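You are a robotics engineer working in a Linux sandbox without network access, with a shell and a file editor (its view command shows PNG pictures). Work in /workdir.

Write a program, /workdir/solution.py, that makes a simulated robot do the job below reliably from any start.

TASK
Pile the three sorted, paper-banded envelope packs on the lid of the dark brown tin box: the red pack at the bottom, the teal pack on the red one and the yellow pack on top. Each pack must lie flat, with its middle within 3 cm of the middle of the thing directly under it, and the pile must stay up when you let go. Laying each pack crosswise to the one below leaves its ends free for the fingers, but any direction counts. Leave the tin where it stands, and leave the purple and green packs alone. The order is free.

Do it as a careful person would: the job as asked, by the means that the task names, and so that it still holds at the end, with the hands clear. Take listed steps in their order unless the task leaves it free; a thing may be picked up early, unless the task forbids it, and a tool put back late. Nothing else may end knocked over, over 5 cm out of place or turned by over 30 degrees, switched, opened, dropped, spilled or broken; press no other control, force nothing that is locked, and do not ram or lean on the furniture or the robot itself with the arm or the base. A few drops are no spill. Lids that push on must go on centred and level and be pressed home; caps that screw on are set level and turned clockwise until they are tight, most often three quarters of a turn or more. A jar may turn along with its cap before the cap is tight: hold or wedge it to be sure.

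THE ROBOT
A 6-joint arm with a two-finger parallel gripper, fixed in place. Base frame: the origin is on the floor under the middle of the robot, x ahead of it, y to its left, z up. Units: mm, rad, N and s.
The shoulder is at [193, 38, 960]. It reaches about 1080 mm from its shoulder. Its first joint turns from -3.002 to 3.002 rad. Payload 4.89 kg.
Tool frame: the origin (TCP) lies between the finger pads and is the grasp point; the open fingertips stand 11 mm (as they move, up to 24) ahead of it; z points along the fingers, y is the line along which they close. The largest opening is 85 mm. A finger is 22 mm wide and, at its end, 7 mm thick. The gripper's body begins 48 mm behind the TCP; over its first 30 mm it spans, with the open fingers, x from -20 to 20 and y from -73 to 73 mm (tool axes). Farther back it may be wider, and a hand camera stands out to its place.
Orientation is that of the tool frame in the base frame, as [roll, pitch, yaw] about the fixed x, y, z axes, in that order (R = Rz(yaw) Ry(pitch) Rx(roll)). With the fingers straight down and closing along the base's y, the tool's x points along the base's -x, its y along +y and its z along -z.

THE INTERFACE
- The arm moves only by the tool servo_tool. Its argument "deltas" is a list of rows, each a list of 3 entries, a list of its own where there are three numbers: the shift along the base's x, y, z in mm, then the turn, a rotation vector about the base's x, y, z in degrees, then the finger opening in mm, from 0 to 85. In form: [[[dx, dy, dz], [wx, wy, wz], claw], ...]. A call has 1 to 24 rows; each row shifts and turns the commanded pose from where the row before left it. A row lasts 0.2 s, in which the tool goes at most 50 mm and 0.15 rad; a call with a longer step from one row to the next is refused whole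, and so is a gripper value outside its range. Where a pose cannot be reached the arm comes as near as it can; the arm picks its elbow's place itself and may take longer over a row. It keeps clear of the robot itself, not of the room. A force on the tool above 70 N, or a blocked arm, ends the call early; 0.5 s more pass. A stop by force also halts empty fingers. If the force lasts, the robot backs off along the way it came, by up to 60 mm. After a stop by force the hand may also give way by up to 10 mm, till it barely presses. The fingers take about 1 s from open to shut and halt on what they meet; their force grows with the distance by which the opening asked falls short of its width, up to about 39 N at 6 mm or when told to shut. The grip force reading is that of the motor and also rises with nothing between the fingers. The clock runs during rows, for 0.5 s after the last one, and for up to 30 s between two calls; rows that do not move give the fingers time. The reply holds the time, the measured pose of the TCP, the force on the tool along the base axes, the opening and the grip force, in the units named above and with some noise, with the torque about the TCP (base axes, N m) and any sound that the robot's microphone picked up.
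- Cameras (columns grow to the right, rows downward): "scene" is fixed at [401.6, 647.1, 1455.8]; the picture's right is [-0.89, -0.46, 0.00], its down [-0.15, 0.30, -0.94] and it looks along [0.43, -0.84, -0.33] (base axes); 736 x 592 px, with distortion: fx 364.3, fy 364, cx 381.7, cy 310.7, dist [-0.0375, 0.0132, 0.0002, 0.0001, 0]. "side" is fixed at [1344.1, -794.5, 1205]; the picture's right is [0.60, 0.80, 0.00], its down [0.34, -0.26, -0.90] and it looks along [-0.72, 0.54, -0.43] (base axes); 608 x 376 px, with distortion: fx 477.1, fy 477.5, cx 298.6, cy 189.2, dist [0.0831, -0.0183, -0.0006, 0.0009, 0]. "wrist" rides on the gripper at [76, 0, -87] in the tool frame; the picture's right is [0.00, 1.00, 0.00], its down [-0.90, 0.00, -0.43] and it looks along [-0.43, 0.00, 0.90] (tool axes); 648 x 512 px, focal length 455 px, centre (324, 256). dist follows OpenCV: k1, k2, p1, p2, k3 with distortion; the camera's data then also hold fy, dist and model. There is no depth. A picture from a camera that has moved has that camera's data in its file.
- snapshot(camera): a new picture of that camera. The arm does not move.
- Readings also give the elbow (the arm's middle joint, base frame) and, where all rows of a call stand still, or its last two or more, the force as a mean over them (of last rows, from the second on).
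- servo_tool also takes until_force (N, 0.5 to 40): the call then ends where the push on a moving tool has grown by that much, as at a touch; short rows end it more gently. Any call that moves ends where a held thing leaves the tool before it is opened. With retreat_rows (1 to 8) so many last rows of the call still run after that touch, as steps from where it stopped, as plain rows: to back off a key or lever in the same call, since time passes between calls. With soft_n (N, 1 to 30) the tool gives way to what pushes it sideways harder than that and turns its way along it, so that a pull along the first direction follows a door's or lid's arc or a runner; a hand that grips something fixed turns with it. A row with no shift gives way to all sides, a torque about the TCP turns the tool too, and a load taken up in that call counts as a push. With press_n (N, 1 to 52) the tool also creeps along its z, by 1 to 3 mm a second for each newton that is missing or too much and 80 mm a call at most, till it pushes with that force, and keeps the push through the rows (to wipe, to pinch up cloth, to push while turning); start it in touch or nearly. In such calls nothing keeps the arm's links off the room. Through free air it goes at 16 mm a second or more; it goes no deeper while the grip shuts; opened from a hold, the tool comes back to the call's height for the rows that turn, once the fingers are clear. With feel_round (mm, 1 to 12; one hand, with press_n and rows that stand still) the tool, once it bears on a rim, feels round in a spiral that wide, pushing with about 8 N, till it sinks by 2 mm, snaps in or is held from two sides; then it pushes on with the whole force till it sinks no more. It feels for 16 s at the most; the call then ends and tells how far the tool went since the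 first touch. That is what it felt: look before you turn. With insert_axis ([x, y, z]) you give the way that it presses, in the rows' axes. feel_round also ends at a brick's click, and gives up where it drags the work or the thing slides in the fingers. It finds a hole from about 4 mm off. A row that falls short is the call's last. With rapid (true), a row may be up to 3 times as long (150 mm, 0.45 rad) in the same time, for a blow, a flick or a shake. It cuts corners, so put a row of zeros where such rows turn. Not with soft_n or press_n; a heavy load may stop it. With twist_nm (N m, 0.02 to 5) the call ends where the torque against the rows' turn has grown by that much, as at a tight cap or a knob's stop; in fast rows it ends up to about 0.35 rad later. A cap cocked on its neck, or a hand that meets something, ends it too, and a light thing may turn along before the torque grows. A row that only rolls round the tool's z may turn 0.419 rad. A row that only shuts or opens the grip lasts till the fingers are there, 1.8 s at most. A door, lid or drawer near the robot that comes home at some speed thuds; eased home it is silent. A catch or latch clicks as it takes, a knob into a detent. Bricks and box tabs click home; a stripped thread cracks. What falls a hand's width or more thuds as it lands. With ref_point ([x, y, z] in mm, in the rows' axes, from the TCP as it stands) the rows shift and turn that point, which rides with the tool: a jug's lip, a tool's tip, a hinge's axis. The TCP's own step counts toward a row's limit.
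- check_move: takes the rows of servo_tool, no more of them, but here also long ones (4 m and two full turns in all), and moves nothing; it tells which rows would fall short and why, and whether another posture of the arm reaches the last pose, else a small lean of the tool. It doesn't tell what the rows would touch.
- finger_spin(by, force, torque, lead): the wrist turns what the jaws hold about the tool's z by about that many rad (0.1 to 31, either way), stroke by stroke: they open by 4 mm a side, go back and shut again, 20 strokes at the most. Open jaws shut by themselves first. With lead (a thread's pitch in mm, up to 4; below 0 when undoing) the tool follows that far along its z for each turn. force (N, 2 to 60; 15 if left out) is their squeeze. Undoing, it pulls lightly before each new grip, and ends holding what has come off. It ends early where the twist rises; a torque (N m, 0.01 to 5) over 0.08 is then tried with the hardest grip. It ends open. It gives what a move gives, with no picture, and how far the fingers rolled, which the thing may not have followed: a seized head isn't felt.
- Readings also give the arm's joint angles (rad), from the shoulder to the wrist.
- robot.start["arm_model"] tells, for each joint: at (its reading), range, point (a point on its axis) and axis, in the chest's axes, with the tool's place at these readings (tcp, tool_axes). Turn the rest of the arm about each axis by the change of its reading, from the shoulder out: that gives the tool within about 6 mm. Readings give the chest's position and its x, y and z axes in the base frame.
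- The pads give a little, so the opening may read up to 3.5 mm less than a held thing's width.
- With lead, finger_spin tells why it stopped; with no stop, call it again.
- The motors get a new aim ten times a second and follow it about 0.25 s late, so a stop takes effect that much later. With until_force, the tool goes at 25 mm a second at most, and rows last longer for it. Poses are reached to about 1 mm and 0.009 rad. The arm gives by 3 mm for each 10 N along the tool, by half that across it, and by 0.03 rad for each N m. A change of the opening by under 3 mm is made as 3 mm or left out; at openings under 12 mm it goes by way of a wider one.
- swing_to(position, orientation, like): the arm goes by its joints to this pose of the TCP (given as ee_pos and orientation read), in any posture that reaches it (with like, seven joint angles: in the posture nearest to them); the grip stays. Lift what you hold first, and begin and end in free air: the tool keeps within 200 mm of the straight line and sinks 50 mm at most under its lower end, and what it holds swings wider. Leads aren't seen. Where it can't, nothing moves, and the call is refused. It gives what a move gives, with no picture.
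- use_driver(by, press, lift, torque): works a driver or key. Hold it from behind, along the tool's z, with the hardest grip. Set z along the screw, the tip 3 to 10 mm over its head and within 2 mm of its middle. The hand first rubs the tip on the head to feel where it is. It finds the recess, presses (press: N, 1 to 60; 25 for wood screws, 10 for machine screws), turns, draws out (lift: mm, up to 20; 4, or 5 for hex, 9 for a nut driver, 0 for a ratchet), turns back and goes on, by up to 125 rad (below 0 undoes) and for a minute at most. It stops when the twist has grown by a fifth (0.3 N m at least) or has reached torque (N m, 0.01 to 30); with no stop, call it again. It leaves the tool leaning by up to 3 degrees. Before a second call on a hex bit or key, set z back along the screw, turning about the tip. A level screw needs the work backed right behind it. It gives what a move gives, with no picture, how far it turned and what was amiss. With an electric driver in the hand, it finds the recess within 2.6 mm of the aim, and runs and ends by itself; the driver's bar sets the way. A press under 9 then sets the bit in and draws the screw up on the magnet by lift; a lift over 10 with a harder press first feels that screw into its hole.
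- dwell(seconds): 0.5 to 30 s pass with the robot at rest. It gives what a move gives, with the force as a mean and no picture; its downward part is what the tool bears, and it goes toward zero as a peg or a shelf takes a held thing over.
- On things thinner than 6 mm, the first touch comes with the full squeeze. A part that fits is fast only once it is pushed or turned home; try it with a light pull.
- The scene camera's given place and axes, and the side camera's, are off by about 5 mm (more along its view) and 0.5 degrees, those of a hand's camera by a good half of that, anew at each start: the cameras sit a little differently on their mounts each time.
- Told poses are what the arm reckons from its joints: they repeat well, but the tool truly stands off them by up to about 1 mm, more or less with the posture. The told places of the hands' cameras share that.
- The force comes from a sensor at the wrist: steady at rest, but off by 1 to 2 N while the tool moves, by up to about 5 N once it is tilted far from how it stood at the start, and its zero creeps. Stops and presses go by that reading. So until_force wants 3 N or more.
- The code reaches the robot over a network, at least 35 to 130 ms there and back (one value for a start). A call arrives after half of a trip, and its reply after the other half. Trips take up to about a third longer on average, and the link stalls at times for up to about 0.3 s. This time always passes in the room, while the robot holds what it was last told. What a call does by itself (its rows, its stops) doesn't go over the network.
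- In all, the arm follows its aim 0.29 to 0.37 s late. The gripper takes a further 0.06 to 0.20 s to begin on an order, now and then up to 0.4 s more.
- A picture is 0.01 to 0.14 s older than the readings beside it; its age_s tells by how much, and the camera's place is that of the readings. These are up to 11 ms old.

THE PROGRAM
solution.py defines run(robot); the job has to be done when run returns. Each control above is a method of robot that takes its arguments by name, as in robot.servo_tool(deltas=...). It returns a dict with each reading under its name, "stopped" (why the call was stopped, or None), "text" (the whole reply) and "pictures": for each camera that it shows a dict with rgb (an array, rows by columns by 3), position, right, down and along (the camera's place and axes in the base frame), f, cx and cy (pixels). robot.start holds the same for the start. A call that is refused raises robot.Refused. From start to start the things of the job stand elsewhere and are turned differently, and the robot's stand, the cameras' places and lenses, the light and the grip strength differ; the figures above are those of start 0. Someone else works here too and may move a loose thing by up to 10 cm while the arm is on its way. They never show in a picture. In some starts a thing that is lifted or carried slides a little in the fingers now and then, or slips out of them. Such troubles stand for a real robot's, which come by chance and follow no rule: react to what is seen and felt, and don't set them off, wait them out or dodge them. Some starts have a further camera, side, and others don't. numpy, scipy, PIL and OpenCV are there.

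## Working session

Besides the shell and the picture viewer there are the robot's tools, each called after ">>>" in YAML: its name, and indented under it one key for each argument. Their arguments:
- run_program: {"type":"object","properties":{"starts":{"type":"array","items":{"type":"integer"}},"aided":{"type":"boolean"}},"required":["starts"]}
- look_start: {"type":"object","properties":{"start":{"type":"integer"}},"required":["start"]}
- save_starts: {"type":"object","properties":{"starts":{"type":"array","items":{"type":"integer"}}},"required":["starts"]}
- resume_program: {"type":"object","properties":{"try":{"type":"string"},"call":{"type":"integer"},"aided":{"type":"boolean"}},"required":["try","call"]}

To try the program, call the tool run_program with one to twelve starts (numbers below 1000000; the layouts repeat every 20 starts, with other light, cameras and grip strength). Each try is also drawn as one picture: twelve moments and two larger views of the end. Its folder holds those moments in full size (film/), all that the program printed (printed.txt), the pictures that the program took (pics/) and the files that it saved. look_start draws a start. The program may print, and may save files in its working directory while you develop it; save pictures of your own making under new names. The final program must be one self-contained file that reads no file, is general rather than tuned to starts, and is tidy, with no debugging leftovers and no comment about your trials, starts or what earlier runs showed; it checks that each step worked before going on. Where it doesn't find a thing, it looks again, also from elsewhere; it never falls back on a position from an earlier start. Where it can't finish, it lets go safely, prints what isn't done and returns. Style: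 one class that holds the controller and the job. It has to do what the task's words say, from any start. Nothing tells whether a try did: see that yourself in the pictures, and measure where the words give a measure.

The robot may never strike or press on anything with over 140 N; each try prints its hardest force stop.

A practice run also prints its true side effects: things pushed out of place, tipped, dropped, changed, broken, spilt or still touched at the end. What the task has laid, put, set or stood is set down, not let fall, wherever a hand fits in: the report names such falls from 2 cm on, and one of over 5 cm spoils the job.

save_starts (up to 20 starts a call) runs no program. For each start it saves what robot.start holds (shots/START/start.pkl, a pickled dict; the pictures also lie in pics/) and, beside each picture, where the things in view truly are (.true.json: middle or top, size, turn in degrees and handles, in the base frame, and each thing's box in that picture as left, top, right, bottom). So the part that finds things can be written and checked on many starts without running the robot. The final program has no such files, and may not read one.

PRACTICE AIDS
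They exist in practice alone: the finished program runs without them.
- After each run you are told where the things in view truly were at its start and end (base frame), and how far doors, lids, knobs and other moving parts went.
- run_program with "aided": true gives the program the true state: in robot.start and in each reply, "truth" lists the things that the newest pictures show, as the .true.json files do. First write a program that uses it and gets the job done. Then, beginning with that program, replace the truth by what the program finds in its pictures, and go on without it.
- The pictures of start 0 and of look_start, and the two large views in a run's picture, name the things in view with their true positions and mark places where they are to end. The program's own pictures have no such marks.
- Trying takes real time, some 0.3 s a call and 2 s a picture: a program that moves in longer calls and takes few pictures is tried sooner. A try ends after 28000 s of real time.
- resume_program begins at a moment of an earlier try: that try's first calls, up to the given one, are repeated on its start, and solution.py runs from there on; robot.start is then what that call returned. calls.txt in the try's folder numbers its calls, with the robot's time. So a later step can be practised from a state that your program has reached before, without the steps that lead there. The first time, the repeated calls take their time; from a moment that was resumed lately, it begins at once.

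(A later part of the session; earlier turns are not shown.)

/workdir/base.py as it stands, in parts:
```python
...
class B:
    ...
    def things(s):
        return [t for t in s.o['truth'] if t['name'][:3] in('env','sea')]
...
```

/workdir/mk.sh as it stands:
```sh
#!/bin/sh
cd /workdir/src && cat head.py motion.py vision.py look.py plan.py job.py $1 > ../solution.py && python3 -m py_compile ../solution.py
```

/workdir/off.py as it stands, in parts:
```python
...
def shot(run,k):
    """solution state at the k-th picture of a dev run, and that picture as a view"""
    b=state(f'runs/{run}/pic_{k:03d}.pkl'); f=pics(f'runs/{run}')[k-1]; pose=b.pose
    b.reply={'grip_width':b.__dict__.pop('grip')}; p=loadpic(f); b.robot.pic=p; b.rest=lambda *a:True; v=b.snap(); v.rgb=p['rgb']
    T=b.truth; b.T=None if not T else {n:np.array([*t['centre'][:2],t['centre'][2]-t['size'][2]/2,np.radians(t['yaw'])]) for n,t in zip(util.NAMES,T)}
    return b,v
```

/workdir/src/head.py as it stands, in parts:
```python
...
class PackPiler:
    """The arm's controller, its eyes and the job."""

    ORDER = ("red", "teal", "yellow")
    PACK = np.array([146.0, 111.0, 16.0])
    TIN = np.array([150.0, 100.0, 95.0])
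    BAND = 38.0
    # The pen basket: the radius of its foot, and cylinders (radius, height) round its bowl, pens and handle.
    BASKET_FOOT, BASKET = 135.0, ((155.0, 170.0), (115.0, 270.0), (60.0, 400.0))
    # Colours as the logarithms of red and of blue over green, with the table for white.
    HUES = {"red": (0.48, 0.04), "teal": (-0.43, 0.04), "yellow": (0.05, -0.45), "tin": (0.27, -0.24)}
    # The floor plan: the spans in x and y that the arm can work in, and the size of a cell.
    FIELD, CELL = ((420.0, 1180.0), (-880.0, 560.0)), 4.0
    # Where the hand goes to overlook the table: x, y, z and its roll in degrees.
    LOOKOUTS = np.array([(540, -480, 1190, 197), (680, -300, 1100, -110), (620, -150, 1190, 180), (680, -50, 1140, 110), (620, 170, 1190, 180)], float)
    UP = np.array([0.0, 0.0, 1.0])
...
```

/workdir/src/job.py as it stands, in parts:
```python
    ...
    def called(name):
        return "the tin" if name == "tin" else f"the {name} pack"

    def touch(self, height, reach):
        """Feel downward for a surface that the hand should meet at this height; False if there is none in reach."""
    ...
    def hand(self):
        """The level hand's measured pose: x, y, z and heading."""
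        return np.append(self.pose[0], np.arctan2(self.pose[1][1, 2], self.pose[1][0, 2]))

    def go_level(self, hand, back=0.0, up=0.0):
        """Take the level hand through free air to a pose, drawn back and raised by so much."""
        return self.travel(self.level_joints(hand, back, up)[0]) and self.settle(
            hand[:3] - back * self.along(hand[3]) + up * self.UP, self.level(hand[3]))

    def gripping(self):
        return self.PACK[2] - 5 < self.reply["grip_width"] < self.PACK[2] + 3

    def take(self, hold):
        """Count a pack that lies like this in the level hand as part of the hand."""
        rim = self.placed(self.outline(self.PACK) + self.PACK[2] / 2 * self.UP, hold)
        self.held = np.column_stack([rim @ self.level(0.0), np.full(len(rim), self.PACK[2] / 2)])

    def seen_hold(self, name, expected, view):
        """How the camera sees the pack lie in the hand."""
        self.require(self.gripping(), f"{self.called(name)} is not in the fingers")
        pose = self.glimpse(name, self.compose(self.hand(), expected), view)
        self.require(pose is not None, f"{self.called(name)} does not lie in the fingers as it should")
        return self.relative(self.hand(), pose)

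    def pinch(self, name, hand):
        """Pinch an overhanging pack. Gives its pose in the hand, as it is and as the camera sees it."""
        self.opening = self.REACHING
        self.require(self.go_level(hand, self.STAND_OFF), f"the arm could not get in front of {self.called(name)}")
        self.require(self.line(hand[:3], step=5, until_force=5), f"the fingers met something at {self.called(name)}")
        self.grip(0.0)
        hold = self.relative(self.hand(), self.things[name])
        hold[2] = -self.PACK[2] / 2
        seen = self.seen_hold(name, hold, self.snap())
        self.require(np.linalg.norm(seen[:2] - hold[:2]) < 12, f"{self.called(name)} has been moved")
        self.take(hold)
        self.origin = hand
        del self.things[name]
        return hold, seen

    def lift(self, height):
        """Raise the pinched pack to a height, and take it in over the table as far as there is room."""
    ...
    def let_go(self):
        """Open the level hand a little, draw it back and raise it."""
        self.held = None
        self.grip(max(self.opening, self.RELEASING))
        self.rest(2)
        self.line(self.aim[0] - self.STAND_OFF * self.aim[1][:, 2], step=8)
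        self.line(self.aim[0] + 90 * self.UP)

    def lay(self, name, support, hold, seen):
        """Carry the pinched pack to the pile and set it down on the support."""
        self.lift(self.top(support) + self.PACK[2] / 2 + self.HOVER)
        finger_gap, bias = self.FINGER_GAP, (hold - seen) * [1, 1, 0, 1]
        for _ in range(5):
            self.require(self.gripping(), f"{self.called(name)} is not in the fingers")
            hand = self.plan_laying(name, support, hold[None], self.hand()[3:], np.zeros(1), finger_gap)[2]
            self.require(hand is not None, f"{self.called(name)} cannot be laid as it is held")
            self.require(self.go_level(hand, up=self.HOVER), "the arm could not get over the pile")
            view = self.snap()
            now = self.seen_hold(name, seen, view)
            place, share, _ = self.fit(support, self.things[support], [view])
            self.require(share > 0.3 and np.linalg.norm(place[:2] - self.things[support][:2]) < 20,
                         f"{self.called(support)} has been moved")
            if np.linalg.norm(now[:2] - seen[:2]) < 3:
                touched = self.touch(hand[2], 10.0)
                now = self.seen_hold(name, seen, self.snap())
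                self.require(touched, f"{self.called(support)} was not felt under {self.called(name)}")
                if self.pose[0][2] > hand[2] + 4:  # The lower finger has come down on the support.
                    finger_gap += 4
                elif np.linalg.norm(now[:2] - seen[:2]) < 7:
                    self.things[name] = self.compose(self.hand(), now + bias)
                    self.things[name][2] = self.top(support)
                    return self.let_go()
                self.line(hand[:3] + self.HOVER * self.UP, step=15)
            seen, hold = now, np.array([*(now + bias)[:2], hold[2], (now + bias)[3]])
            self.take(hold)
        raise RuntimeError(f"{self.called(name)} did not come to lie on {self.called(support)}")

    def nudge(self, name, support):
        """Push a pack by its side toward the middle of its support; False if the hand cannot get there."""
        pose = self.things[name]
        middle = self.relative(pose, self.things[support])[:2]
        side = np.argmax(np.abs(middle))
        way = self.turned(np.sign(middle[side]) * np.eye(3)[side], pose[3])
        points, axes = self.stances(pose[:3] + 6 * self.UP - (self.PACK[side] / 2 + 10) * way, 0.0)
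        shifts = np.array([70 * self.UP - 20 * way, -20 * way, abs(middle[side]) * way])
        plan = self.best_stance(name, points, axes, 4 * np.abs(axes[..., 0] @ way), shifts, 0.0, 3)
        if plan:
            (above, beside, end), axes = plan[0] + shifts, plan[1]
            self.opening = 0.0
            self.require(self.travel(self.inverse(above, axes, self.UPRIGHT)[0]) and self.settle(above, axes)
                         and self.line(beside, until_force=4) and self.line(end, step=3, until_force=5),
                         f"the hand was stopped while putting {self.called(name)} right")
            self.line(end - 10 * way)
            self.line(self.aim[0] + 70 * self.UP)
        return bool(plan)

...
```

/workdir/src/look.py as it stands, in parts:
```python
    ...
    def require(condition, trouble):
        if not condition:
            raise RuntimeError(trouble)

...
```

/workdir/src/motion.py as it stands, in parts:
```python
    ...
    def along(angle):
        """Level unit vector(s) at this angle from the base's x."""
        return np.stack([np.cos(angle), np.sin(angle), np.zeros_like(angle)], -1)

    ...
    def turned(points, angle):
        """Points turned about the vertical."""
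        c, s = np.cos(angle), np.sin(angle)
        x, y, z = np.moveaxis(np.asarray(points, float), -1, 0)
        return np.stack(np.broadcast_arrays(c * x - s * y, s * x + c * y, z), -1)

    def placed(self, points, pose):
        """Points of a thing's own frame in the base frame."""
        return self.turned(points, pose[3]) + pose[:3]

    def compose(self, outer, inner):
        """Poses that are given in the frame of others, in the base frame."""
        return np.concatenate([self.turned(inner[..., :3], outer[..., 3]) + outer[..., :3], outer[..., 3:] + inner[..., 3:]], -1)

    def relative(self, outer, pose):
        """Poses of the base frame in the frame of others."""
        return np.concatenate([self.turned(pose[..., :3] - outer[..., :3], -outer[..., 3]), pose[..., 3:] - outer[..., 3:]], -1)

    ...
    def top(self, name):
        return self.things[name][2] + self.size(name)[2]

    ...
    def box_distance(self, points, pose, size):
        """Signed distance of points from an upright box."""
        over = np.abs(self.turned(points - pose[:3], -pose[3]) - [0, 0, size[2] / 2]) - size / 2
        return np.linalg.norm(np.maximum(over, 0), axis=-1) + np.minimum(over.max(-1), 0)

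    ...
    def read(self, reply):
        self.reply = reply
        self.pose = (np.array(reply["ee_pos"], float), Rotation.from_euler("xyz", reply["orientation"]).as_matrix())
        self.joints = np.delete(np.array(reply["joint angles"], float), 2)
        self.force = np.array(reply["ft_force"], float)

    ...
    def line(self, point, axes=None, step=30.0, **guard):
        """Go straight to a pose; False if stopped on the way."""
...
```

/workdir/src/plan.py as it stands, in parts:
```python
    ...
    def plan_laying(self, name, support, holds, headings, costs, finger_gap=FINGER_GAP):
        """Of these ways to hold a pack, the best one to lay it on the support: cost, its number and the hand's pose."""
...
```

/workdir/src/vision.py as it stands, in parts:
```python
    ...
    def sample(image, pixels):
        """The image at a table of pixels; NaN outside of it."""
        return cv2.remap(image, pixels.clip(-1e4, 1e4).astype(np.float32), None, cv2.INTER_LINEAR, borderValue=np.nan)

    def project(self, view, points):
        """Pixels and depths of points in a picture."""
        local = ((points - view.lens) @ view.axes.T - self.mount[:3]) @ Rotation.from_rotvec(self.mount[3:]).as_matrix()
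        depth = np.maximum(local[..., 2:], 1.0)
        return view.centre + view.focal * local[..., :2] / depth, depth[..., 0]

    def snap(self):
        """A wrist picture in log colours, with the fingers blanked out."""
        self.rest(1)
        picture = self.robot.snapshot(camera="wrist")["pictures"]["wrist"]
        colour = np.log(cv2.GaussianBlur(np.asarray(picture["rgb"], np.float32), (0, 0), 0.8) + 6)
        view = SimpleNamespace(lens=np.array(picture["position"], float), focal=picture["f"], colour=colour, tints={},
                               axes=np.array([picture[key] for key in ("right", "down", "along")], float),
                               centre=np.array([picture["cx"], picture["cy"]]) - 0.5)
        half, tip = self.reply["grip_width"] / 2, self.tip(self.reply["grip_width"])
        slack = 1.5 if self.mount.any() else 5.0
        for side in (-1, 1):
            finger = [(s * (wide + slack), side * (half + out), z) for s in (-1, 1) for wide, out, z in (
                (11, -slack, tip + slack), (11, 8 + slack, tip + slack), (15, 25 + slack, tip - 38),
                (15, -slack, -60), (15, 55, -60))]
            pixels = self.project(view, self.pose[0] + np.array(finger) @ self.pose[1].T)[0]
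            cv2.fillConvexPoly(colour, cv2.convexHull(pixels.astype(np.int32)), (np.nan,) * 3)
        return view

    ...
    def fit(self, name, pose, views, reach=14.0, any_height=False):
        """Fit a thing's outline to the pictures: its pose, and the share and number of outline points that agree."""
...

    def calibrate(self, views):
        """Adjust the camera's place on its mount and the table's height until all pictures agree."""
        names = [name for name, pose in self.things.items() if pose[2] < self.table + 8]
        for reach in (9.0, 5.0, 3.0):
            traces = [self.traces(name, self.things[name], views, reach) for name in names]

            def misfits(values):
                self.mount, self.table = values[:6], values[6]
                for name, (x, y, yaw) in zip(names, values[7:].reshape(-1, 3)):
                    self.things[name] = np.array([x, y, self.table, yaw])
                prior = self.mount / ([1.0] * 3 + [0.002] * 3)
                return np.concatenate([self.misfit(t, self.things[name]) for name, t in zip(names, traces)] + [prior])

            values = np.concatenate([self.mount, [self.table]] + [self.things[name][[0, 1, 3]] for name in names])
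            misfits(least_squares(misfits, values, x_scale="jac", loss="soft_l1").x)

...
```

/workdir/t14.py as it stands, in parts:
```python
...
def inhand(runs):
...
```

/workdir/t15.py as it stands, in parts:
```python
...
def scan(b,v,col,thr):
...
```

View /workdir/v/a.png

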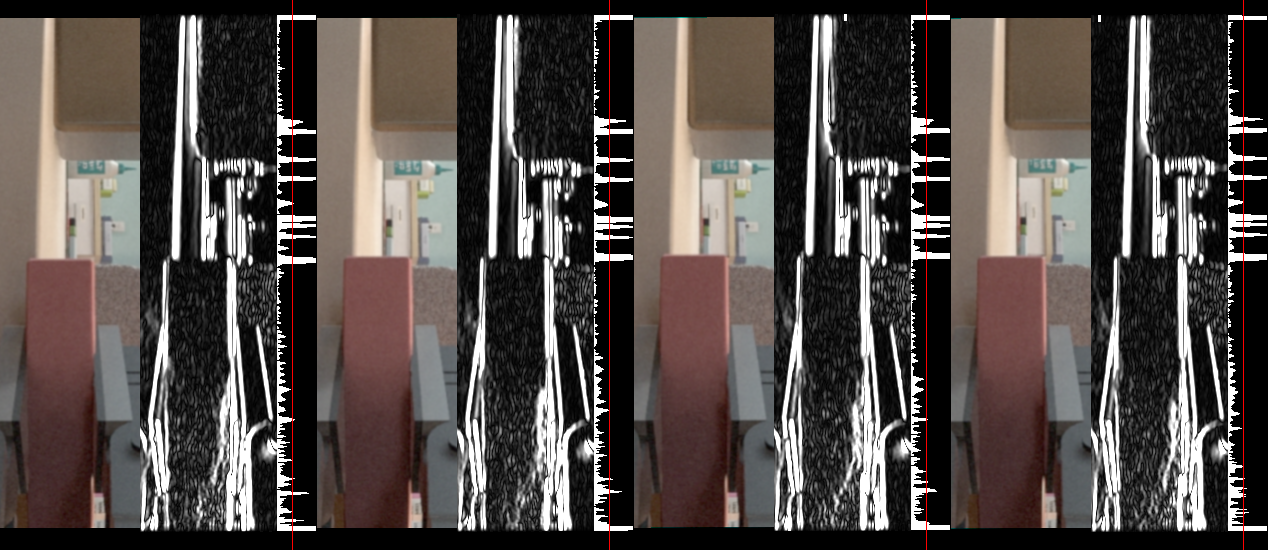

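```bash
cd /workdir && python3 - <<'EOF'
def sub(f,a,b):
    s=open('src/'+f).read(); assert s.count(a)==1,(f,a,s.count(a)); open('src/'+f,'w').write(s.replace(a,b))
sub('vision.py','''        colour = np.log(cv2.GaussianBlur(np.asarray(picture["rgb"], np.float32), (0, 0), 0.8) + 6)
        view = SimpleNamespace(lens=np.array(picture["position"], float), focal=picture["f"], colour=colour, tints={},
                               axes=np.array([picture[key] for key in ("right", "down", "along")], float),
                               centre=np.array([picture["cx"], picture["cy"]]) - 0.5)
''','''        whole = cv2.GaussianBlur(np.asarray(picture["rgb"], np.float32), (0, 0), 0.8)
        view = SimpleNamespace(lens=np.array(picture["position"], float), focal=picture["f"],
                               axes=np.array([picture[key] for key in ("right", "down", "along")], float),
                               centre=np.array([picture["cx"], picture["cy"]]) - 0.5,
                               whole=whole, colour=np.log(whole + 6), tints={})
''')
sub('vision.py','cv2.fillConvexPoly(colour,','cv2.fillConvexPoly(view.colour,')
sub('vision.py','"""A wrist picture in log colours, with the fingers blanked out."""','"""A wrist picture: whole, and in log colours with the fingers blanked out."""')
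sub('vision.py','''    def calibrate(self, views):''','''    def scan(self, view):
        """The pinched pack's side, seen edge-on: bearings along it with their ranges, and the bearings of its ends."""
        step, pads = 0.002, self.pose[0] + 12 * self.pose[1][:, 2] - view.lens
        bearings = np.arctan2(pads[1], pads[0]) + step * np.arange(-400, 401)
        rays = self.along(bearings)[:, None] + step * np.arange(-50, 51)[:, None] * self.UP
        strip = np.log(self.sample(view.whole, self.project(view, view.lens + 1000 * rays)[0]) + 40)
        core = strip[:, 43:58].mean(1)
        jumps = np.pad(np.linalg.norm(core[4:] - core[:-4], axis=-1), 2, constant_values=np.nan)
        first, last = (400 + way * np.argmin(jumps[400::way] < 0.17) for way in (-1, 1))
        rows = np.arange(first + 8, last - 8, 8)
        smooth = cv2.blur(np.nan_to_num(strip), (1, 7))[rows]
        edges = np.linalg.norm(smooth[:, 2:] - smooth[:, :-2], axis=-1) > 0.08
        ranges = self.FLAT_SIDE / step / np.maximum(edges[:, 49:].argmax(1) + edges[:, 49::-1].argmax(1), 10)
        return bearings[rows], ranges, bearings[[end for end in (first, last) if np.isfinite(jumps[end])]]

    def fit_held(self, pose, view):
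        """The pose of the pinched pack that explains the picture and differs least from this one."""
        bearings, ranges, ends = self.scan(view)
        if len(bearings) < 10:
            return pose
        side = view.lens + ranges[:, None] * self.along(bearings)
        end_ranges = np.array([np.median(ranges[np.argsort(np.abs(bearings - end))[:5]]) for end in ends])
        marks = np.array(list(itertools.product((-self.PACK[0], -self.BAND, self.BAND, self.PACK[0]), (-self.PACK[1], self.PACK[1]), (0,)))) / 2
        pads = np.append(self.pose[0] + 12 * self.pose[1][:, 2], 0.0)

        def moved(change):
            return self.compose(pads + np.insert(change * [15.0, 15.0, 0.12], 2, 0.0), self.relative(pads, pose))

        def misfits(change):
            gaps = self.box_distance(side, moved(change) - [0, 0, 100, 0], self.PACK + [0, 0, 200])
            corners = self.turned(self.placed(marks, moved(change)) - view.lens, -ends[:, None])
            misses = np.hypot((corners[..., 0] - end_ranges[:, None]) / 12, corners[..., 1] / 1.5).min(1)
            return np.concatenate([np.tanh(gaps / 12) * 10 / np.sqrt(len(gaps)), misses, change])

        fits = [least_squares(misfits, start, loss="soft_l1") for start in np.vstack([np.zeros(3), 2 * np.eye(3), -2 * np.eye(3)])]
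        return moved(min(fits, key=lambda fit: fit.cost).x)

    def calibrate(self, views):''')
sub('head.py','''    BAND = 38.0
''','''    # The width of a pack's paper band, and the height of its side between the rounded edges.
    BAND, FLAT_SIDE = 38.0, 13.6
''')
EOF
cat > t16.py <<'EOF'
from t14 import *
import sys
np.set_printoptions(precision=1,suppress=True,linewidth=250)
for run,k,n in inhand(sys.argv[1:]):
    b,v=shot(run,k); T=b.T[n]; h=b.hand(); out=[]
    be,r,e=b.scan(v)
    for d in ((0,0,0),(10,0,0),(0,10,0),(0,-10,0),(0,0,.15),(0,40,0),(0,-40,0),(-30,0,0)):
        g=b.compose(h+[*b.turned([d[0],d[1],0],h[3]),d[2]],b.relative(h,T)); p=b.fit_held(g,v); x=b.relative(h,p)-b.relative(h,T); out.append('(%3.0f%4.0f%4.0f)'%(x[0],x[1],np.degrees(x[3])))
    print(run[4:],k,n[0],len(be),len(e),*out)
EOF
python3 t16.py 012_start0 012_start1 012_start2
```

```text
start0 11 r 53 1 (  4  -0  -0) (  4  -0  -0) (  4  -0  -0) (  4  -0  -0) (  3   1   1) (  4  -0  -1) (  4  -0  -0) (  4   0   0)
start0 12 r 51 2 ( -2  -1   2) ( -1  -1   2) ( -2  -1   2) ( -2  -1   2) ( -2  -0   3) ( -1  -1   2) ( -2  -1   3) ( -2  -0   3)
start0 13 r 51 2 ( -1   1   3) ( -1   1   3) ( -1   1   3) ( -1   1   3) ( -2   1   4) ( -1   1   3) ( -1   1   3) ( -1   1   3)
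start0 23 t 45 2 (  3   0   1) (  4   0   0) (  3   0   0) (  3   0   1) (  3   1   1) (  4   0   0) (  3   0   1) (  3   0   1)
start0 24 t 45 2 (  3  -0   1) (  3  -0   1) (  3  -0   1) (  3  -0   1) (  2   0   2) (  3  -0   1) (  3  -0   1) (  2   0   1)
start0 32 t 45 2 (  3  -0   1) (  3  -0   1) (  3  -0   1) (  3  -0   1) (  3  -0   2) (  3  -0   1) (  3  -0   1) (  3  -0   1)
start0 33 t 45 2 (  2   0   0) (  2   0   0) (  2   0   0) (  2   0   1) (  1   1   1) (  2   0   0) (  2   0   1) (  1   0   1)
start0 41 t 53 1 (  3  -0   1) (  3  -0   1) (  3   0   1) (  2  -0   1) (  2   1   2) (  3   0   1) (  2   0   2) (  2   0   2)
start0 49 t 45 2 (  3   1   1) (  3   1   1) (  3   1   1) (  3   1   1) (  2   1   2) (  3   1   1) (  3   1   1) (  3   1   1)
start0 50 t 45 2 (  3  -0   0) (  4  -0   0) (  3  -0   0) (  3  -0   0) (  3  -0   1) (  4  -0  -0) (  3  -0   0) (  3  -0   0)
start1 10 r 52 1 ( -2  -3   3) ( -2  -3   3) ( -2  -3   3) ( -2  -3   3) ( -3  -2   4) ( -2  -3   3) ( -2  -3   3) ( -3  -2   3)
start1 11 r 52 1 ( -1  -4   1) ( -1  -4   1) ( -1  -4   0) ( -1  -4   1) ( -1  -3   2) ( -1  -4   0) ( -1  -4   1) ( -1  -4   1)
start1 12 r 52 1 ( -0  -3   1) ( -0  -4   1) ( -0  -3   1) ( -1  -3   1) ( -1  -2   2) ( -0  -3   1) ( -1  -3   1) ( -1  -3   1)
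start1 13 r 52 1 ( -2  -3   3) ( -2  -3   3) ( -2  -3   3) ( -2  -3   3) ( -2  -1   4) ( -2  -3   3) ( -2  -3   3) ( -2  -2   3)
start1 23 t 33 1 (  0  -1  -0) (  0  -1  -0) (  0  -0   0) (  0  -1  -0) ( -2   1   2) ( -0  -0   0) (  0  -1  -0) ( -0  -0   0)
start1 31 t 33 1 (  1  -2  -1) (  1  -2  -1) (  1  -2  -1) (  1  -2  -1) ( -0  -1   0) (  1  -2  -1) (  1  -2  -1) (  1  -2  -1)
start1 39 t 33 1 (  0  -1  -1) (  1  -1  -1) (  0  -1  -1) (  1  -1  -1) ( -1   0   0) (  0  -1  -1) (  0  -1  -1) (  0  -1  -1)
start1 47 t 33 1 (  1  -1  -1) (  2  -1  -1) (  1  -1  -1) (  1  -1  -1) ( -0  -0   0) (  1  -1  -1) (  1  -1  -1) (  1  -1  -1)
start2 10 r 31 1 ( 10  -7 -10) ( 11  -7 -10) ( 10  -7 -10) ( 10  -7 -10) ( 10  -6 -10) ( 11  -7 -10) ( 10  -7 -10) (  9  -6 -10)
start2 18 r 32 1 ( -1  -2  -2) ( -1  -2  -2) ( -1  -2  -2) ( -1  -2  -2) ( -7   0   2) ( -1  -2  -2) ( -2  -2  -1) ( -3  -1  -1)
start2 26 r 32 1 ( -0  -2  -2) (  0  -2  -2) ( -0  -2  -2) ( -0  -2  -2) ( -2  -1  -1) ( -0  -2  -2) ( -0  -2  -2) ( -1  -2  -2)
start2 34 r 32 1 ( -3  -1  -1) ( -2  -1  -1) ( -3  -1  -1) ( -3  -1  -1) ( -7   1   3) ( -3  -1  -0) ( -3  -1  -0) ( -3  -0  -0)
```

```bash
cd /workdir && cp src/vision.py v/vision.bak && for cfg in "15 0.08 13.6" "15 0.11 13.8" "21 0.1 13.8" "15 0.14 14.0"; do set -- $cfg; cp v/vision.bak src/vision.py; sed -i "s/(1, 7))\[rows\]/(1, $1))[rows]/; s/axis=-1) > 0.08/axis=-1) > $2/; s/np.arange(first + 8, last - 8, 8)/np.arange(first + 10, last - 10, 8)/; s/bearings\[\[end for end in (first, last) if np.isfinite(jumps\[end\])\]\]/bearings[[end + 2 * way for end, way in ((first, -1), (last, 1)) if np.isfinite(jumps[end])]]/" src/vision.py; sed -i "s/FLAT_SIDE = 38.0, .*/FLAT_SIDE = 38.0, $3/" src/head.py; echo $cfg; python3 - <<'EOF'
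from t14 import *
out=[]
for run,k,n in inhand(['012_start0','012_start1','012_start2']):
    b,v=shot(run,k); T=b.T[n]; h=b.hand(); x=b.relative(h,b.fit_held(T,v))-b.relative(h,T); out.append('(%.0f %.0f %.0f)'%(x[0],x[1],np.degrees(x[3])))
print(*out)
EOF
done
```

```text
15 0.08 13.6
(4 0 -0) (-2 -1 3) (-1 1 2) (4 -0 -0) (3 -0 0) (3 -1 1) (3 -0 -1) (2 0 1) (3 0 0) (4 -1 -1) (-3 -2 3) (-1 -4 1) (-1 -3 1) (-2 -2 3) (0 -1 0) (0 -2 -1) (1 -2 -1) (2 -2 -1) (-3 -1 -0) (1 -3 -3) (-4 -0 1) (-5 -0 1)
15 0.11 13.8
(2 2 2) (-2 -0 2) (-1 1 3) (4 -0 -1) (1 0 2) (4 -1 -0) (1 0 1) (2 2 2) (4 0 -0) (3 -0 0) (-1 -1 2) (-1 -2 2) (-1 -2 1) (-1 -1 3) (0 -1 -0) (1 -1 -0) (-0 -0 0) (-1 0 1) (-5 -2 -0) (-4 -1 1) (-7 -0 2) (-2 -2 -1)
21 0.1 13.8
(3 2 1) (-1 -0 2) (-1 1 3) (4 -0 -0) (2 0 1) (4 -1 0) (2 0 0) (2 2 3) (4 0 -0) (3 -0 1) (-1 -1 2) (-1 -3 1) (-0 -2 1) (-1 -1 2) (-0 -1 0) (1 -2 -1) (0 -1 -0) (0 -0 0) (-4 -1 -0) (-2 -1 0) (-6 -0 2) (-2 -1 -0)
15 0.14 14.0
(2 2 2) (-1 -0 2) (-0 1 3) (3 1 1) (1 0 2) (4 -1 -0) (1 0 0) (2 2 3) (2 1 1) (1 0 2) (0 1 3) (-1 -1 3) (-1 -1 1) (-2 -0 3) (1 -1 -1) (1 -1 0) (-1 0 1) (-1 0 1) (-7 -1 2) (-6 -1 1) (-6 -1 1) (-4 -2 -0)
```

```bash
cd /workdir && cp v/vision.bak src/vision.py && python3 - <<'EOF'
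def sub(f,a,b):
    s=open('src/'+f).read(); assert s.count(a)==1,(f,a,s.count(a)); open('src/'+f,'w').write(s.replace(a,b))
sub('vision.py','(1, 7))[rows]','(1, 21))[rows]')
sub('vision.py','axis=-1) > 0.08','axis=-1) > 0.1')
sub('vision.py','np.arange(first + 8, last - 8, 8)','np.arange(first + 10, last - 10, 8)')
sub('vision.py','''        return bearings[rows], ranges, bearings[[end for end in (first, last) if np.isfinite(jumps[end])]]''',
'''        ends = [end + 2 * way for end, way in ((first, -1), (last, 1)) if np.isfinite(jumps[end])]
        return bearings[rows], ranges, bearings[ends]''')
sub('head.py','38.0, 14.0','38.0, 13.8')
s=open('src/job.py').read()
a=s.index('    def seen_hold'); b=s.index('    def pinch')
s=s[:a]+'''    def seen_hold(self, name, expected, view):
        """How the camera sees the pack lie in the hand."""
        self.require(self.gripping(), f"{self.called(name)} is not in the fingers")
        return self.relative(self.hand(), self.fit_held(self.compose(self.hand(), expected), view))

'''+s[b:]
a=s.index('    def lay('); b=s.index('    def nudge')
s=s[:a]+'''    def lay(self, name, support, hold, seen):
        """Carry the pinched pack to the pile and set it down on the support."""
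        self.lift(self.top(support) + self.PACK[2] / 2 + self.HOVER)
        finger_gap = self.FINGER_GAP
        for _ in range(5):
            self.require(self.gripping(), f"{self.called(name)} is not in the fingers")
            hand = self.plan_laying(name, support, hold[None], self.hand()[3:], np.zeros(1), finger_gap)[2]
            self.require(hand is not None, f"{self.called(name)} cannot be laid as it is held")
            self.require(self.go_level(hand, up=self.HOVER), "the arm could not get over the pile")
            view = self.snap()
            slid = self.seen_hold(name, seen, view) - seen
            place, share, _ = self.fit(support, self.things[support], [view])
            self.require(share > 0.3 and np.linalg.norm(place[:2] - self.things[support][:2]) < 20,
                         f"{self.called(support)} has been moved")
            if np.linalg.norm(slid[:2]) > 5:
                hold, seen = hold + slid, seen + slid
                self.take(hold)
                continue
            touched = self.touch(hand[2], 10.0)
            self.require(self.gripping(), f"{self.called(name)} is not in the fingers")
            self.require(touched, f"{self.called(support)} was not felt under {self.called(name)}")
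            if self.pose[0][2] < hand[2] + 4:
                self.things[name] = self.compose(hand, hold)
                self.let_go()
                return
            # The lower finger has come down on the support.
            finger_gap += 4
            self.line(hand[:3] + self.HOVER * self.UP, step=15)
        raise RuntimeError(f"{self.called(name)} did not come to lie on {self.called(support)}")

'''+s[b:]
open('src/job.py','w').write(s)
EOF
./mk.sh dev.py; grep -E 'fit (tin|red) .*\(v[0-9]+\) ' runs/012_start[01]/log.txt | cut -c1-150 | grep -v '742\.\|73[45]\.[0-9] -\?[0-9]\.[0-9]d' | head -30
```

```text
runs/012_start0/log.txt:  < fit tin [801.0 -363.5 732.8 69.4d] (v6) -> ([799.7 -363.4 732.8 69.4d], 0.92, 44) cpu 0.0
runs/012_start0/log.txt:  < fit red [905.7 -206.6 732.8 0.1d] (v7) -> ([904.9 -206.7 732.0 0.0d], 1.00, 92) cpu 0.0
runs/012_start0/log.txt:  < fit red [798.7 -362.0 871.6 16.7d] (v12) -> ([798.2 -361.9 871.7 17.0d], 1.00, 40) cpu 0.0
runs/012_start0/log.txt:  < fit tin [799.7 -363.4 734.8 69.4d] (v12) -> ([804.1 -368.6 734.8 69.1d], 0.88, 28) cpu 0.0
runs/012_start0/log.txt:  < fit red [798.7 -362.2 829.1 16.7d] (v13) -> ([796.7 -360.2 829.4 18.6d], 0.92, 35) cpu 0.0
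runs/012_start0/log.txt:  < fit red [798.0 -362.4 829.8 16.7d] (v19) -> ([797.6 -362.2 829.8 16.9d], 1.00, 96) cpu 0.0
runs/012_start0/log.txt:  < fit red [797.9 -362.1 829.8 17.0d] (v30) -> ([797.9 -362.3 829.8 17.0d], 1.00, 96) cpu 0.0
runs/012_start0/log.txt:  < fit red [797.9 -362.3 829.8 17.0d] (v33) -> ([797.5 -360.8 829.8 17.0d], 0.73, 66) cpu 0.0
runs/012_start0/log.txt:  < fit red [798.1 -362.2 829.8 16.7d] (v39) -> ([797.6 -362.3 829.8 17.0d], 1.00, 96) cpu 0.0
runs/012_start0/log.txt:  < fit red [798.0 -362.1 829.8 16.9d] (v47) -> ([797.9 -362.4 829.8 16.9d], 1.00, 96) cpu 0.0
runs/012_start1/log.txt:  < fit tin [864.4 -190.1 733.8 51.7d] (v6) -> ([863.0 -190.6 733.8 51.7d], 0.98, 47) cpu 0.0
runs/012_start1/log.txt:  < fit red [861.3 87.6 733.8 0.2d] (v7) -> ([863.3 89.3 733.0 0.2d], 1.00, 55) cpu 0.0
runs/012_start1/log.txt:  < fit red [865.5 -191.4 869.5 -13.6d] (v11) -> ([863.2 -188.0 869.3 -9.0d], 1.00, 25) cpu 0.0
runs/012_start1/log.txt:  < fit tin [863.0 -190.6 734.6 51.7d] (v11) -> ([864.5 -191.7 734.6 53.1d], 0.70, 14) cpu 0.0
runs/012_start1/log.txt:  < fit red [862.5 -188.8 870.0 -9.1d] (v12) -> ([862.2 -187.3 869.6 -7.7d], 1.00, 25) cpu 0.0
runs/012_start1/log.txt:  < fit tin [863.0 -190.6 734.6 51.7d] (v12) -> ([864.3 -191.3 734.6 52.1d], 0.76, 19) cpu 0.0
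runs/012_start1/log.txt:  < fit red [863.3 -189.1 827.4 -9.0d] (v13) -> ([861.4 -186.5 827.0 -6.0d], 1.00, 25) cpu 0.0
runs/012_start1/log.txt:  < fit red [859.2 -192.0 829.6 -11.8d] (v19) -> ([859.3 -191.2 829.6 -12.0d], 1.00, 96) cpu 0.0
runs/012_start1/log.txt:  < fit red [859.0 -191.8 829.6 -12.0d] (v29) -> ([859.2 -191.5 829.6 -12.1d], 1.00, 96) cpu 0.0
runs/012_start1/log.txt:  < fit red [859.2 -192.0 829.6 -11.9d] (v37) -> ([859.2 -191.6 829.6 -12.0d], 1.00, 96) cpu 0.0
runs/012_start1/log.txt:  < fit red [859.0 -192.0 829.6 -11.9d] (v45) -> ([859.7 -191.4 829.6 -12.0d], 1.00, 96) cpu 0.0
```

>>> run_program:
  starts: [0,1,2,3,4,5]
  aided: true

```text
start 0: the program ran to its end; ended at 348 s after 196 calls; force stops 0; side effects: none; picture: runs/013_start0/film.png
truly, at the start (base frame, mm): envelope pack middle [905.0, -206.0, 743.0], turned 0.0 degrees; sealed keepsake tin middle [800.0, -364.0, 782.0], turned -111.0 degrees; envelope pack middle [729.0, -634.0, 743.0], turned 0.0 degrees; envelope pack middle [834.0, 47.0, 743.0], turned 0.0 degrees
truly, at the end (base frame, mm): envelope pack middle [798.0, -362.0, 838.0], turned 13.0 degrees; sealed keepsake tin middle [800.0, -364.0, 782.0], turned -111.0 degrees; envelope pack middle [795.0, -353.0, 854.0], turned -20.0 degrees; envelope pack middle [800.0, -342.0, 870.0], turned -66.0 degrees
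truly, parts that move: turning tool caddy basket turns from 0 (shut) to 360 (open) degrees: -0 at the start, -0 to -0 on the way, -0 at the end
Done: the red pack lies 3 mm from the middle of the tin.
Done: the teal pack lies 8 mm from the middle of the red pack.
Done: the yellow pack lies 11 mm from the middle of the teal pack.
time 348.0 calls 196 pics 40

start 1: the program ran to its end; ended at 354 s after 196 calls; force stops 0; side effects: none; picture: runs/013_start1/film.png
truly, at the start (base frame, mm): envelope pack middle [863.0, 87.0, 743.0], turned 0.0 degrees; sealed keepsake tin middle [865.0, -192.0, 782.0], turned -129.0 degrees; envelope pack middle [728.0, -370.0, 743.0], turned 0.0 degrees; envelope pack middle [675.0, 259.0, 743.0], turned 0.0 degrees
truly, at the end (base frame, mm): envelope pack middle [862.0, -193.0, 838.0], turned -13.0 degrees; sealed keepsake tin middle [865.0, -192.0, 782.0], turned -129.0 degrees; envelope pack middle [858.0, -202.0, 854.0], turned 34.0 degrees; envelope pack middle [851.0, -194.0, 870.0], turned -5.0 degrees
truly, parts that move: turning tool caddy basket turns from 0 (shut) to 360 (open) degrees: -0 at the start, -0 to -0 on the way, -0 at the end
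Done: the red pack lies 9 mm from the middle of the tin.
Done: the teal pack lies 10 mm from the middle of the red pack.
Done: the yellow pack lies 11 mm from the middle of the teal pack.
time 353.4 calls 196 pics 40

start 2: the program ran to its end; ended at 342 s after 196 calls; force stops 0; side effects: none; picture: runs/013_start2/film.png
truly, at the start (base frame, mm): envelope pack middle [833.0, -182.0, 743.0], turned 0.0 degrees; sealed keepsake tin middle [725.0, -379.0, 782.0], turned -19.0 degrees; envelope pack middle [747.0, -601.0, 743.0], turned 0.0 degrees; envelope pack middle [805.0, -11.0, 743.0], turned 0.0 degrees
truly, at the end (base frame, mm): envelope pack middle [723.0, -385.0, 838.0], turned 27.0 degrees; sealed keepsake tin middle [725.0, -379.0, 782.0], turned -19.0 degrees; envelope pack middle [717.0, -374.0, 854.0], turned -48.0 degrees; envelope pack middle [706.0, -377.0, 870.0], turned 2.0 degrees
truly, parts that move: turning tool caddy basket turns from 0 (shut) to 360 (open) degrees: -0 at the start, -0 to -0 on the way, -0 at the end
Done: the red pack lies 8 mm from the middle of the tin.
Done: the teal pack lies 12 mm from the middle of the red pack.
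Done: the yellow pack lies 11 mm from the middle of the teal pack.
time 341.6 calls 196 pics 40

start 3: the program ran to its end; ended at 342 s after 197 calls; force stops 0; side effects: none; picture: runs/013_start3/film.png
truly, at the start (base frame, mm): envelope pack middle [680.0, -57.0, 743.0], turned 0.0 degrees; sealed keepsake tin middle [621.0, -253.0, 782.0], turned -90.0 degrees; envelope pack middle [815.0, -336.0, 743.0], turned 0.0 degrees; envelope pack middle [652.0, 190.0, 743.0], turned 0.0 degrees
truly, at the end (base frame, mm): envelope pack middle [619.0, -253.0, 838.0], turned 23.0 degrees; sealed keepsake tin middle [621.0, -253.0, 782.0], turned -90.0 degrees; envelope pack middle [615.0, -245.0, 854.0], turned -8.0 degrees; envelope pack middle [616.0, -236.0, 870.0], turned -60.0 degrees
truly, parts that move: turning tool caddy basket turns from 0 (shut) to 360 (open) degrees: -0 at the start, -0 to -0 on the way, -0 at the end
Done: the red pack lies 1 mm from the middle of the tin.
Done: the teal pack lies 8 mm from the middle of the red pack.
Done: the yellow pack lies 10 mm from the middle of the teal pack.
time 342.1 calls 197 pics 40

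start 4: the program ran to its end; ended at 360 s after 200 calls; force stops 0; side effects: none; picture: runs/013_start4/film.png
truly, at the start (base frame, mm): envelope pack middle [868.0, -177.0, 743.0], turned 0.0 degrees; sealed keepsake tin middle [811.0, -349.0, 782.0], turned -153.0 degrees; envelope pack middle [787.0, -615.0, 743.0], turned 0.0 degrees; envelope pack middle [672.0, -62.0, 743.0], turned 0.0 degrees
truly, at the end (base frame, mm): envelope pack middle [812.0, -347.0, 838.0], turned -27.0 degrees; sealed keepsake tin middle [811.0, -349.0, 782.0], turned -153.0 degrees; envelope pack middle [628.0, -520.0, 743.0], turned 1.0 degrees; envelope pack middle [672.0, -62.0, 743.0], turned 0.0 degrees
truly, parts that move: turning tool caddy basket turns from 0 (shut) to 360 (open) degrees: -0 at the start, -0 to -0 on the way, -0 at the end
Looking again: the arm could not get in front of the teal pack.
Looking again: the arm could not get in front of the teal pack.
Looking again: the arm could not get in front of the teal pack.
DEV ABORT the arm could not get in front of the teal pack
time 359.9 calls 200 pics 43

start 5: the program ran to its end; ended at 405 s after 217 calls; force stops 0; side effects: none; picture: runs/013_start5/film.png
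truly, at the start (base frame, mm): envelope pack middle [753.0, -74.0, 743.0], turned 0.0 degrees; sealed keepsake tin middle [886.0, -216.0, 782.0], turned -162.0 degrees; envelope pack middle [651.0, -317.0, 743.0], turned 0.0 degrees; envelope pack middle [737.0, 204.0, 743.0], turned 0.0 degrees
truly, at the end (base frame, mm): envelope pack middle [882.0, -210.0, 838.0], turned -33.0 degrees; sealed keepsake tin middle [886.0, -216.0, 782.0], turned -162.0 degrees; envelope pack middle [878.0, -221.0, 854.0], turned 75.0 degrees; envelope pack middle [866.0, -219.0, 870.0], turned -4.0 degrees
truly, parts that move: turning tool caddy basket turns from 0 (shut) to 360 (open) degrees: -0 at the start, -0 to -0 on the way, -0 at the end
Looking again: the arm could not get in front of the teal pack.
Done: the red pack lies 7 mm from the middle of the tin.
Done: the teal pack lies 11 mm from the middle of the red pack.
Done: the yellow pack lies 13 mm from the middle of the teal pack.
time 404.3 calls 217 pics 45
```

```bash
cd /workdir; for s in 4 5; do echo == $s; grep -B8 '!!' runs/013_start$s/log.txt | cut -c1-200 | head -24; done; grep -E "things|fit tin .*\(v[0-9]+\) " runs/013_start1/log.txt | cut -c1-220; grep -c stopped runs/013_start*/log.txt; grep -h stopped runs/013_start*/log.txt | sed 's/.*stopped//' | cut -c12-80 | sort | uniq -c
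```

```text
== 4
      #97 servo t156.2 n2 pos[ 622.4 -543.2  827.1] F[-0.8  0.3 -0.2] w70.0  
  < slide teal [[ 785.5 -617.6] [ 785.5 -617.6] [ 624.9 -542.6]] [ 787.5 -618.3  770.1] R -> None cpu 0.2
  < bring_to_edge teal red -> True cpu 6.9
>> pinch teal [553.0 -524.4 742.7 37.5d]
      #98 servo t161.4 n21 pos[ 554.1  -52.2 1114. ] F[-1.5  1.  -0.2] w44.1  
  < travel q[-0.8, 0.1, 1.7, 1.0, 0.7, 1.0] -> True cpu 0.0
      #99 swing t163.9 n0 pos[ 710.8 -212.9 1331.1] F[-4.   1.9  0.9] w44.1  
  < travel q[-1.4, 1.8, 0.36, 3.73, -0.48, -1.57] -> False cpu 0.3
!! the arm could not get in front of the teal pack
--
      #133 servo t224.9 n2 pos[ 626.8 -520.1  824.2] F[0.7 0.4 0.1] w70.3  
  < slide teal [[ 624.4 -543.9] [ 624.4 -543.9] [ 626.2 -518.9]] [ 624.4 -543.9  766.8] R -> None cpu 0.1
  < bring_to_edge teal red -> True cpu 9.6
>> pinch teal [553.7 -503.5 742.7 37.5d]
      #134 servo t230.2 n21 pos[ 555.   -51.8 1113.7] F[-1.5  1.4  0.3] w44.4  
  < travel q[-0.8, 0.1, 1.7, 1.0, 0.7, 1.0] -> True cpu 0.0
      #135 swing t232.6 n0 pos[ 710.9 -212.8 1330.9] F[-3.3  2.   1.4] w44.4  
  < travel q[-1.39, 1.72, 0.55, 3.85, -0.48, -1.57] -> False cpu 0.3
!! the arm could not get in front of the teal pack
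--
      #165 servo t286.5 n2 pos[ 625.7 -521.8  825.1] F[0.5 0.2 0.3] w70.0  
  < slide teal [[ 625.8 -521.8] [ 625.8 -521.8] [ 626.2 -521.8]] [ 625.8 -521.8  766.8] R -> None cpu 0.1
  < bring_to_edge teal red -> True cpu 8.4
>> pinch teal [553.9 -502.8 742.7 37.5d]
== 5
      #87 servo t155.0 n2 pos[ 623.1 -318.8  824.3] F[ 0.9 -0.2 -0.6] w70.4  
  < slide teal [[ 650.5 -317.5] [ 650.5 -317.5] [ 625.  -317.5]] [ 650.5 -317.5  766.8] R -> None cpu 0.2
  < bring_to_edge teal red -> True cpu 11.1
>> pinch teal [554.4 -297.1 742.7 37.5d]
      #88 servo t160.1 n20 pos[ 555.2  -51.9 1113.4] F[-0.9 -1.  -1.6] w44.4  
  < travel q[-0.8, 0.1, 1.7, 1.0, 0.7, 1.0] -> True cpu 0.0
      #89 swing t162.6 n0 pos[ 710.6 -212.8 1330.5] F[-1.9  1.5 -4.5] w44.4  
  < travel q[-1.32, 1.43, 1.44, 4.44, -0.41, -1.57] -> False cpu 0.5
!! the arm could not get in front of the teal pack
   things {'tin': '[864.7 -189.7 734.0 51.9d]', 'red': '[861.1 88.1 734.0 0.3d]', 'teal': '[726.7 -369.1 734.0 0.1d]', 'yellow': '[672.7 259.5 734.0 -0.0d]'} edge (597.90, 0.00) table 734.0 basket [988. 272.] mount [1.94
  < fit tin [864.7 -189.7 734.0 51.9d] (v6) -> ([863.2 -190.6 734.0 51.6d], 0.94, 45) cpu 0.0
  < fit tin [863.2 -190.6 734.5 51.6d] (v11) -> ([864.1 -191.2 734.5 56.7d], 0.81, 17) cpu 0.0
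   things {'tin': '[866.8 -189.6 734.5 51.0d]', 'teal': '[726.6 -369.1 734.5 0.0d]', 'yellow': '[672.7 259.2 734.5 -0.0d]', 'red': '[860.2 -191.5 829.5 -12.2d]'} edge (597.91, 0.00) table 734.5 basket [988. 284.] mount [
   things {'tin': '[868.3 -193.2 734.5 51.9d]', 'yellow': '[672.5 259.3 734.5 -0.1d]', 'red': '[859.9 -191.3 829.5 -12.6d]', 'teal': '[856.8 -201.4 845.5 34.3d]'} edge (597.85, 0.00) table 734.5 basket [992. 284.] mount 
   things {'teal': '[856.7 -200.8 845.5 33.5d]', 'yellow': '[849.8 -192.6 861.5 -5.2d]', 'red': '[859.9 -191.3 829.5 -12.6d]', 'tin': '[868.3 -193.2 734.5 51.9d]'} edge (597.89, 0.00) table 734.5 basket [988. 284.] mount
runs/013_start0/log.txt:6
runs/013_start1/log.txt:6
runs/013_start2/log.txt:6
runs/013_start3/log.txt:6
runs/013_start4/log.txt:6
runs/013_start5/log.txt:7
     37  the force on the tool changed by as much as was asked; the commanded
```

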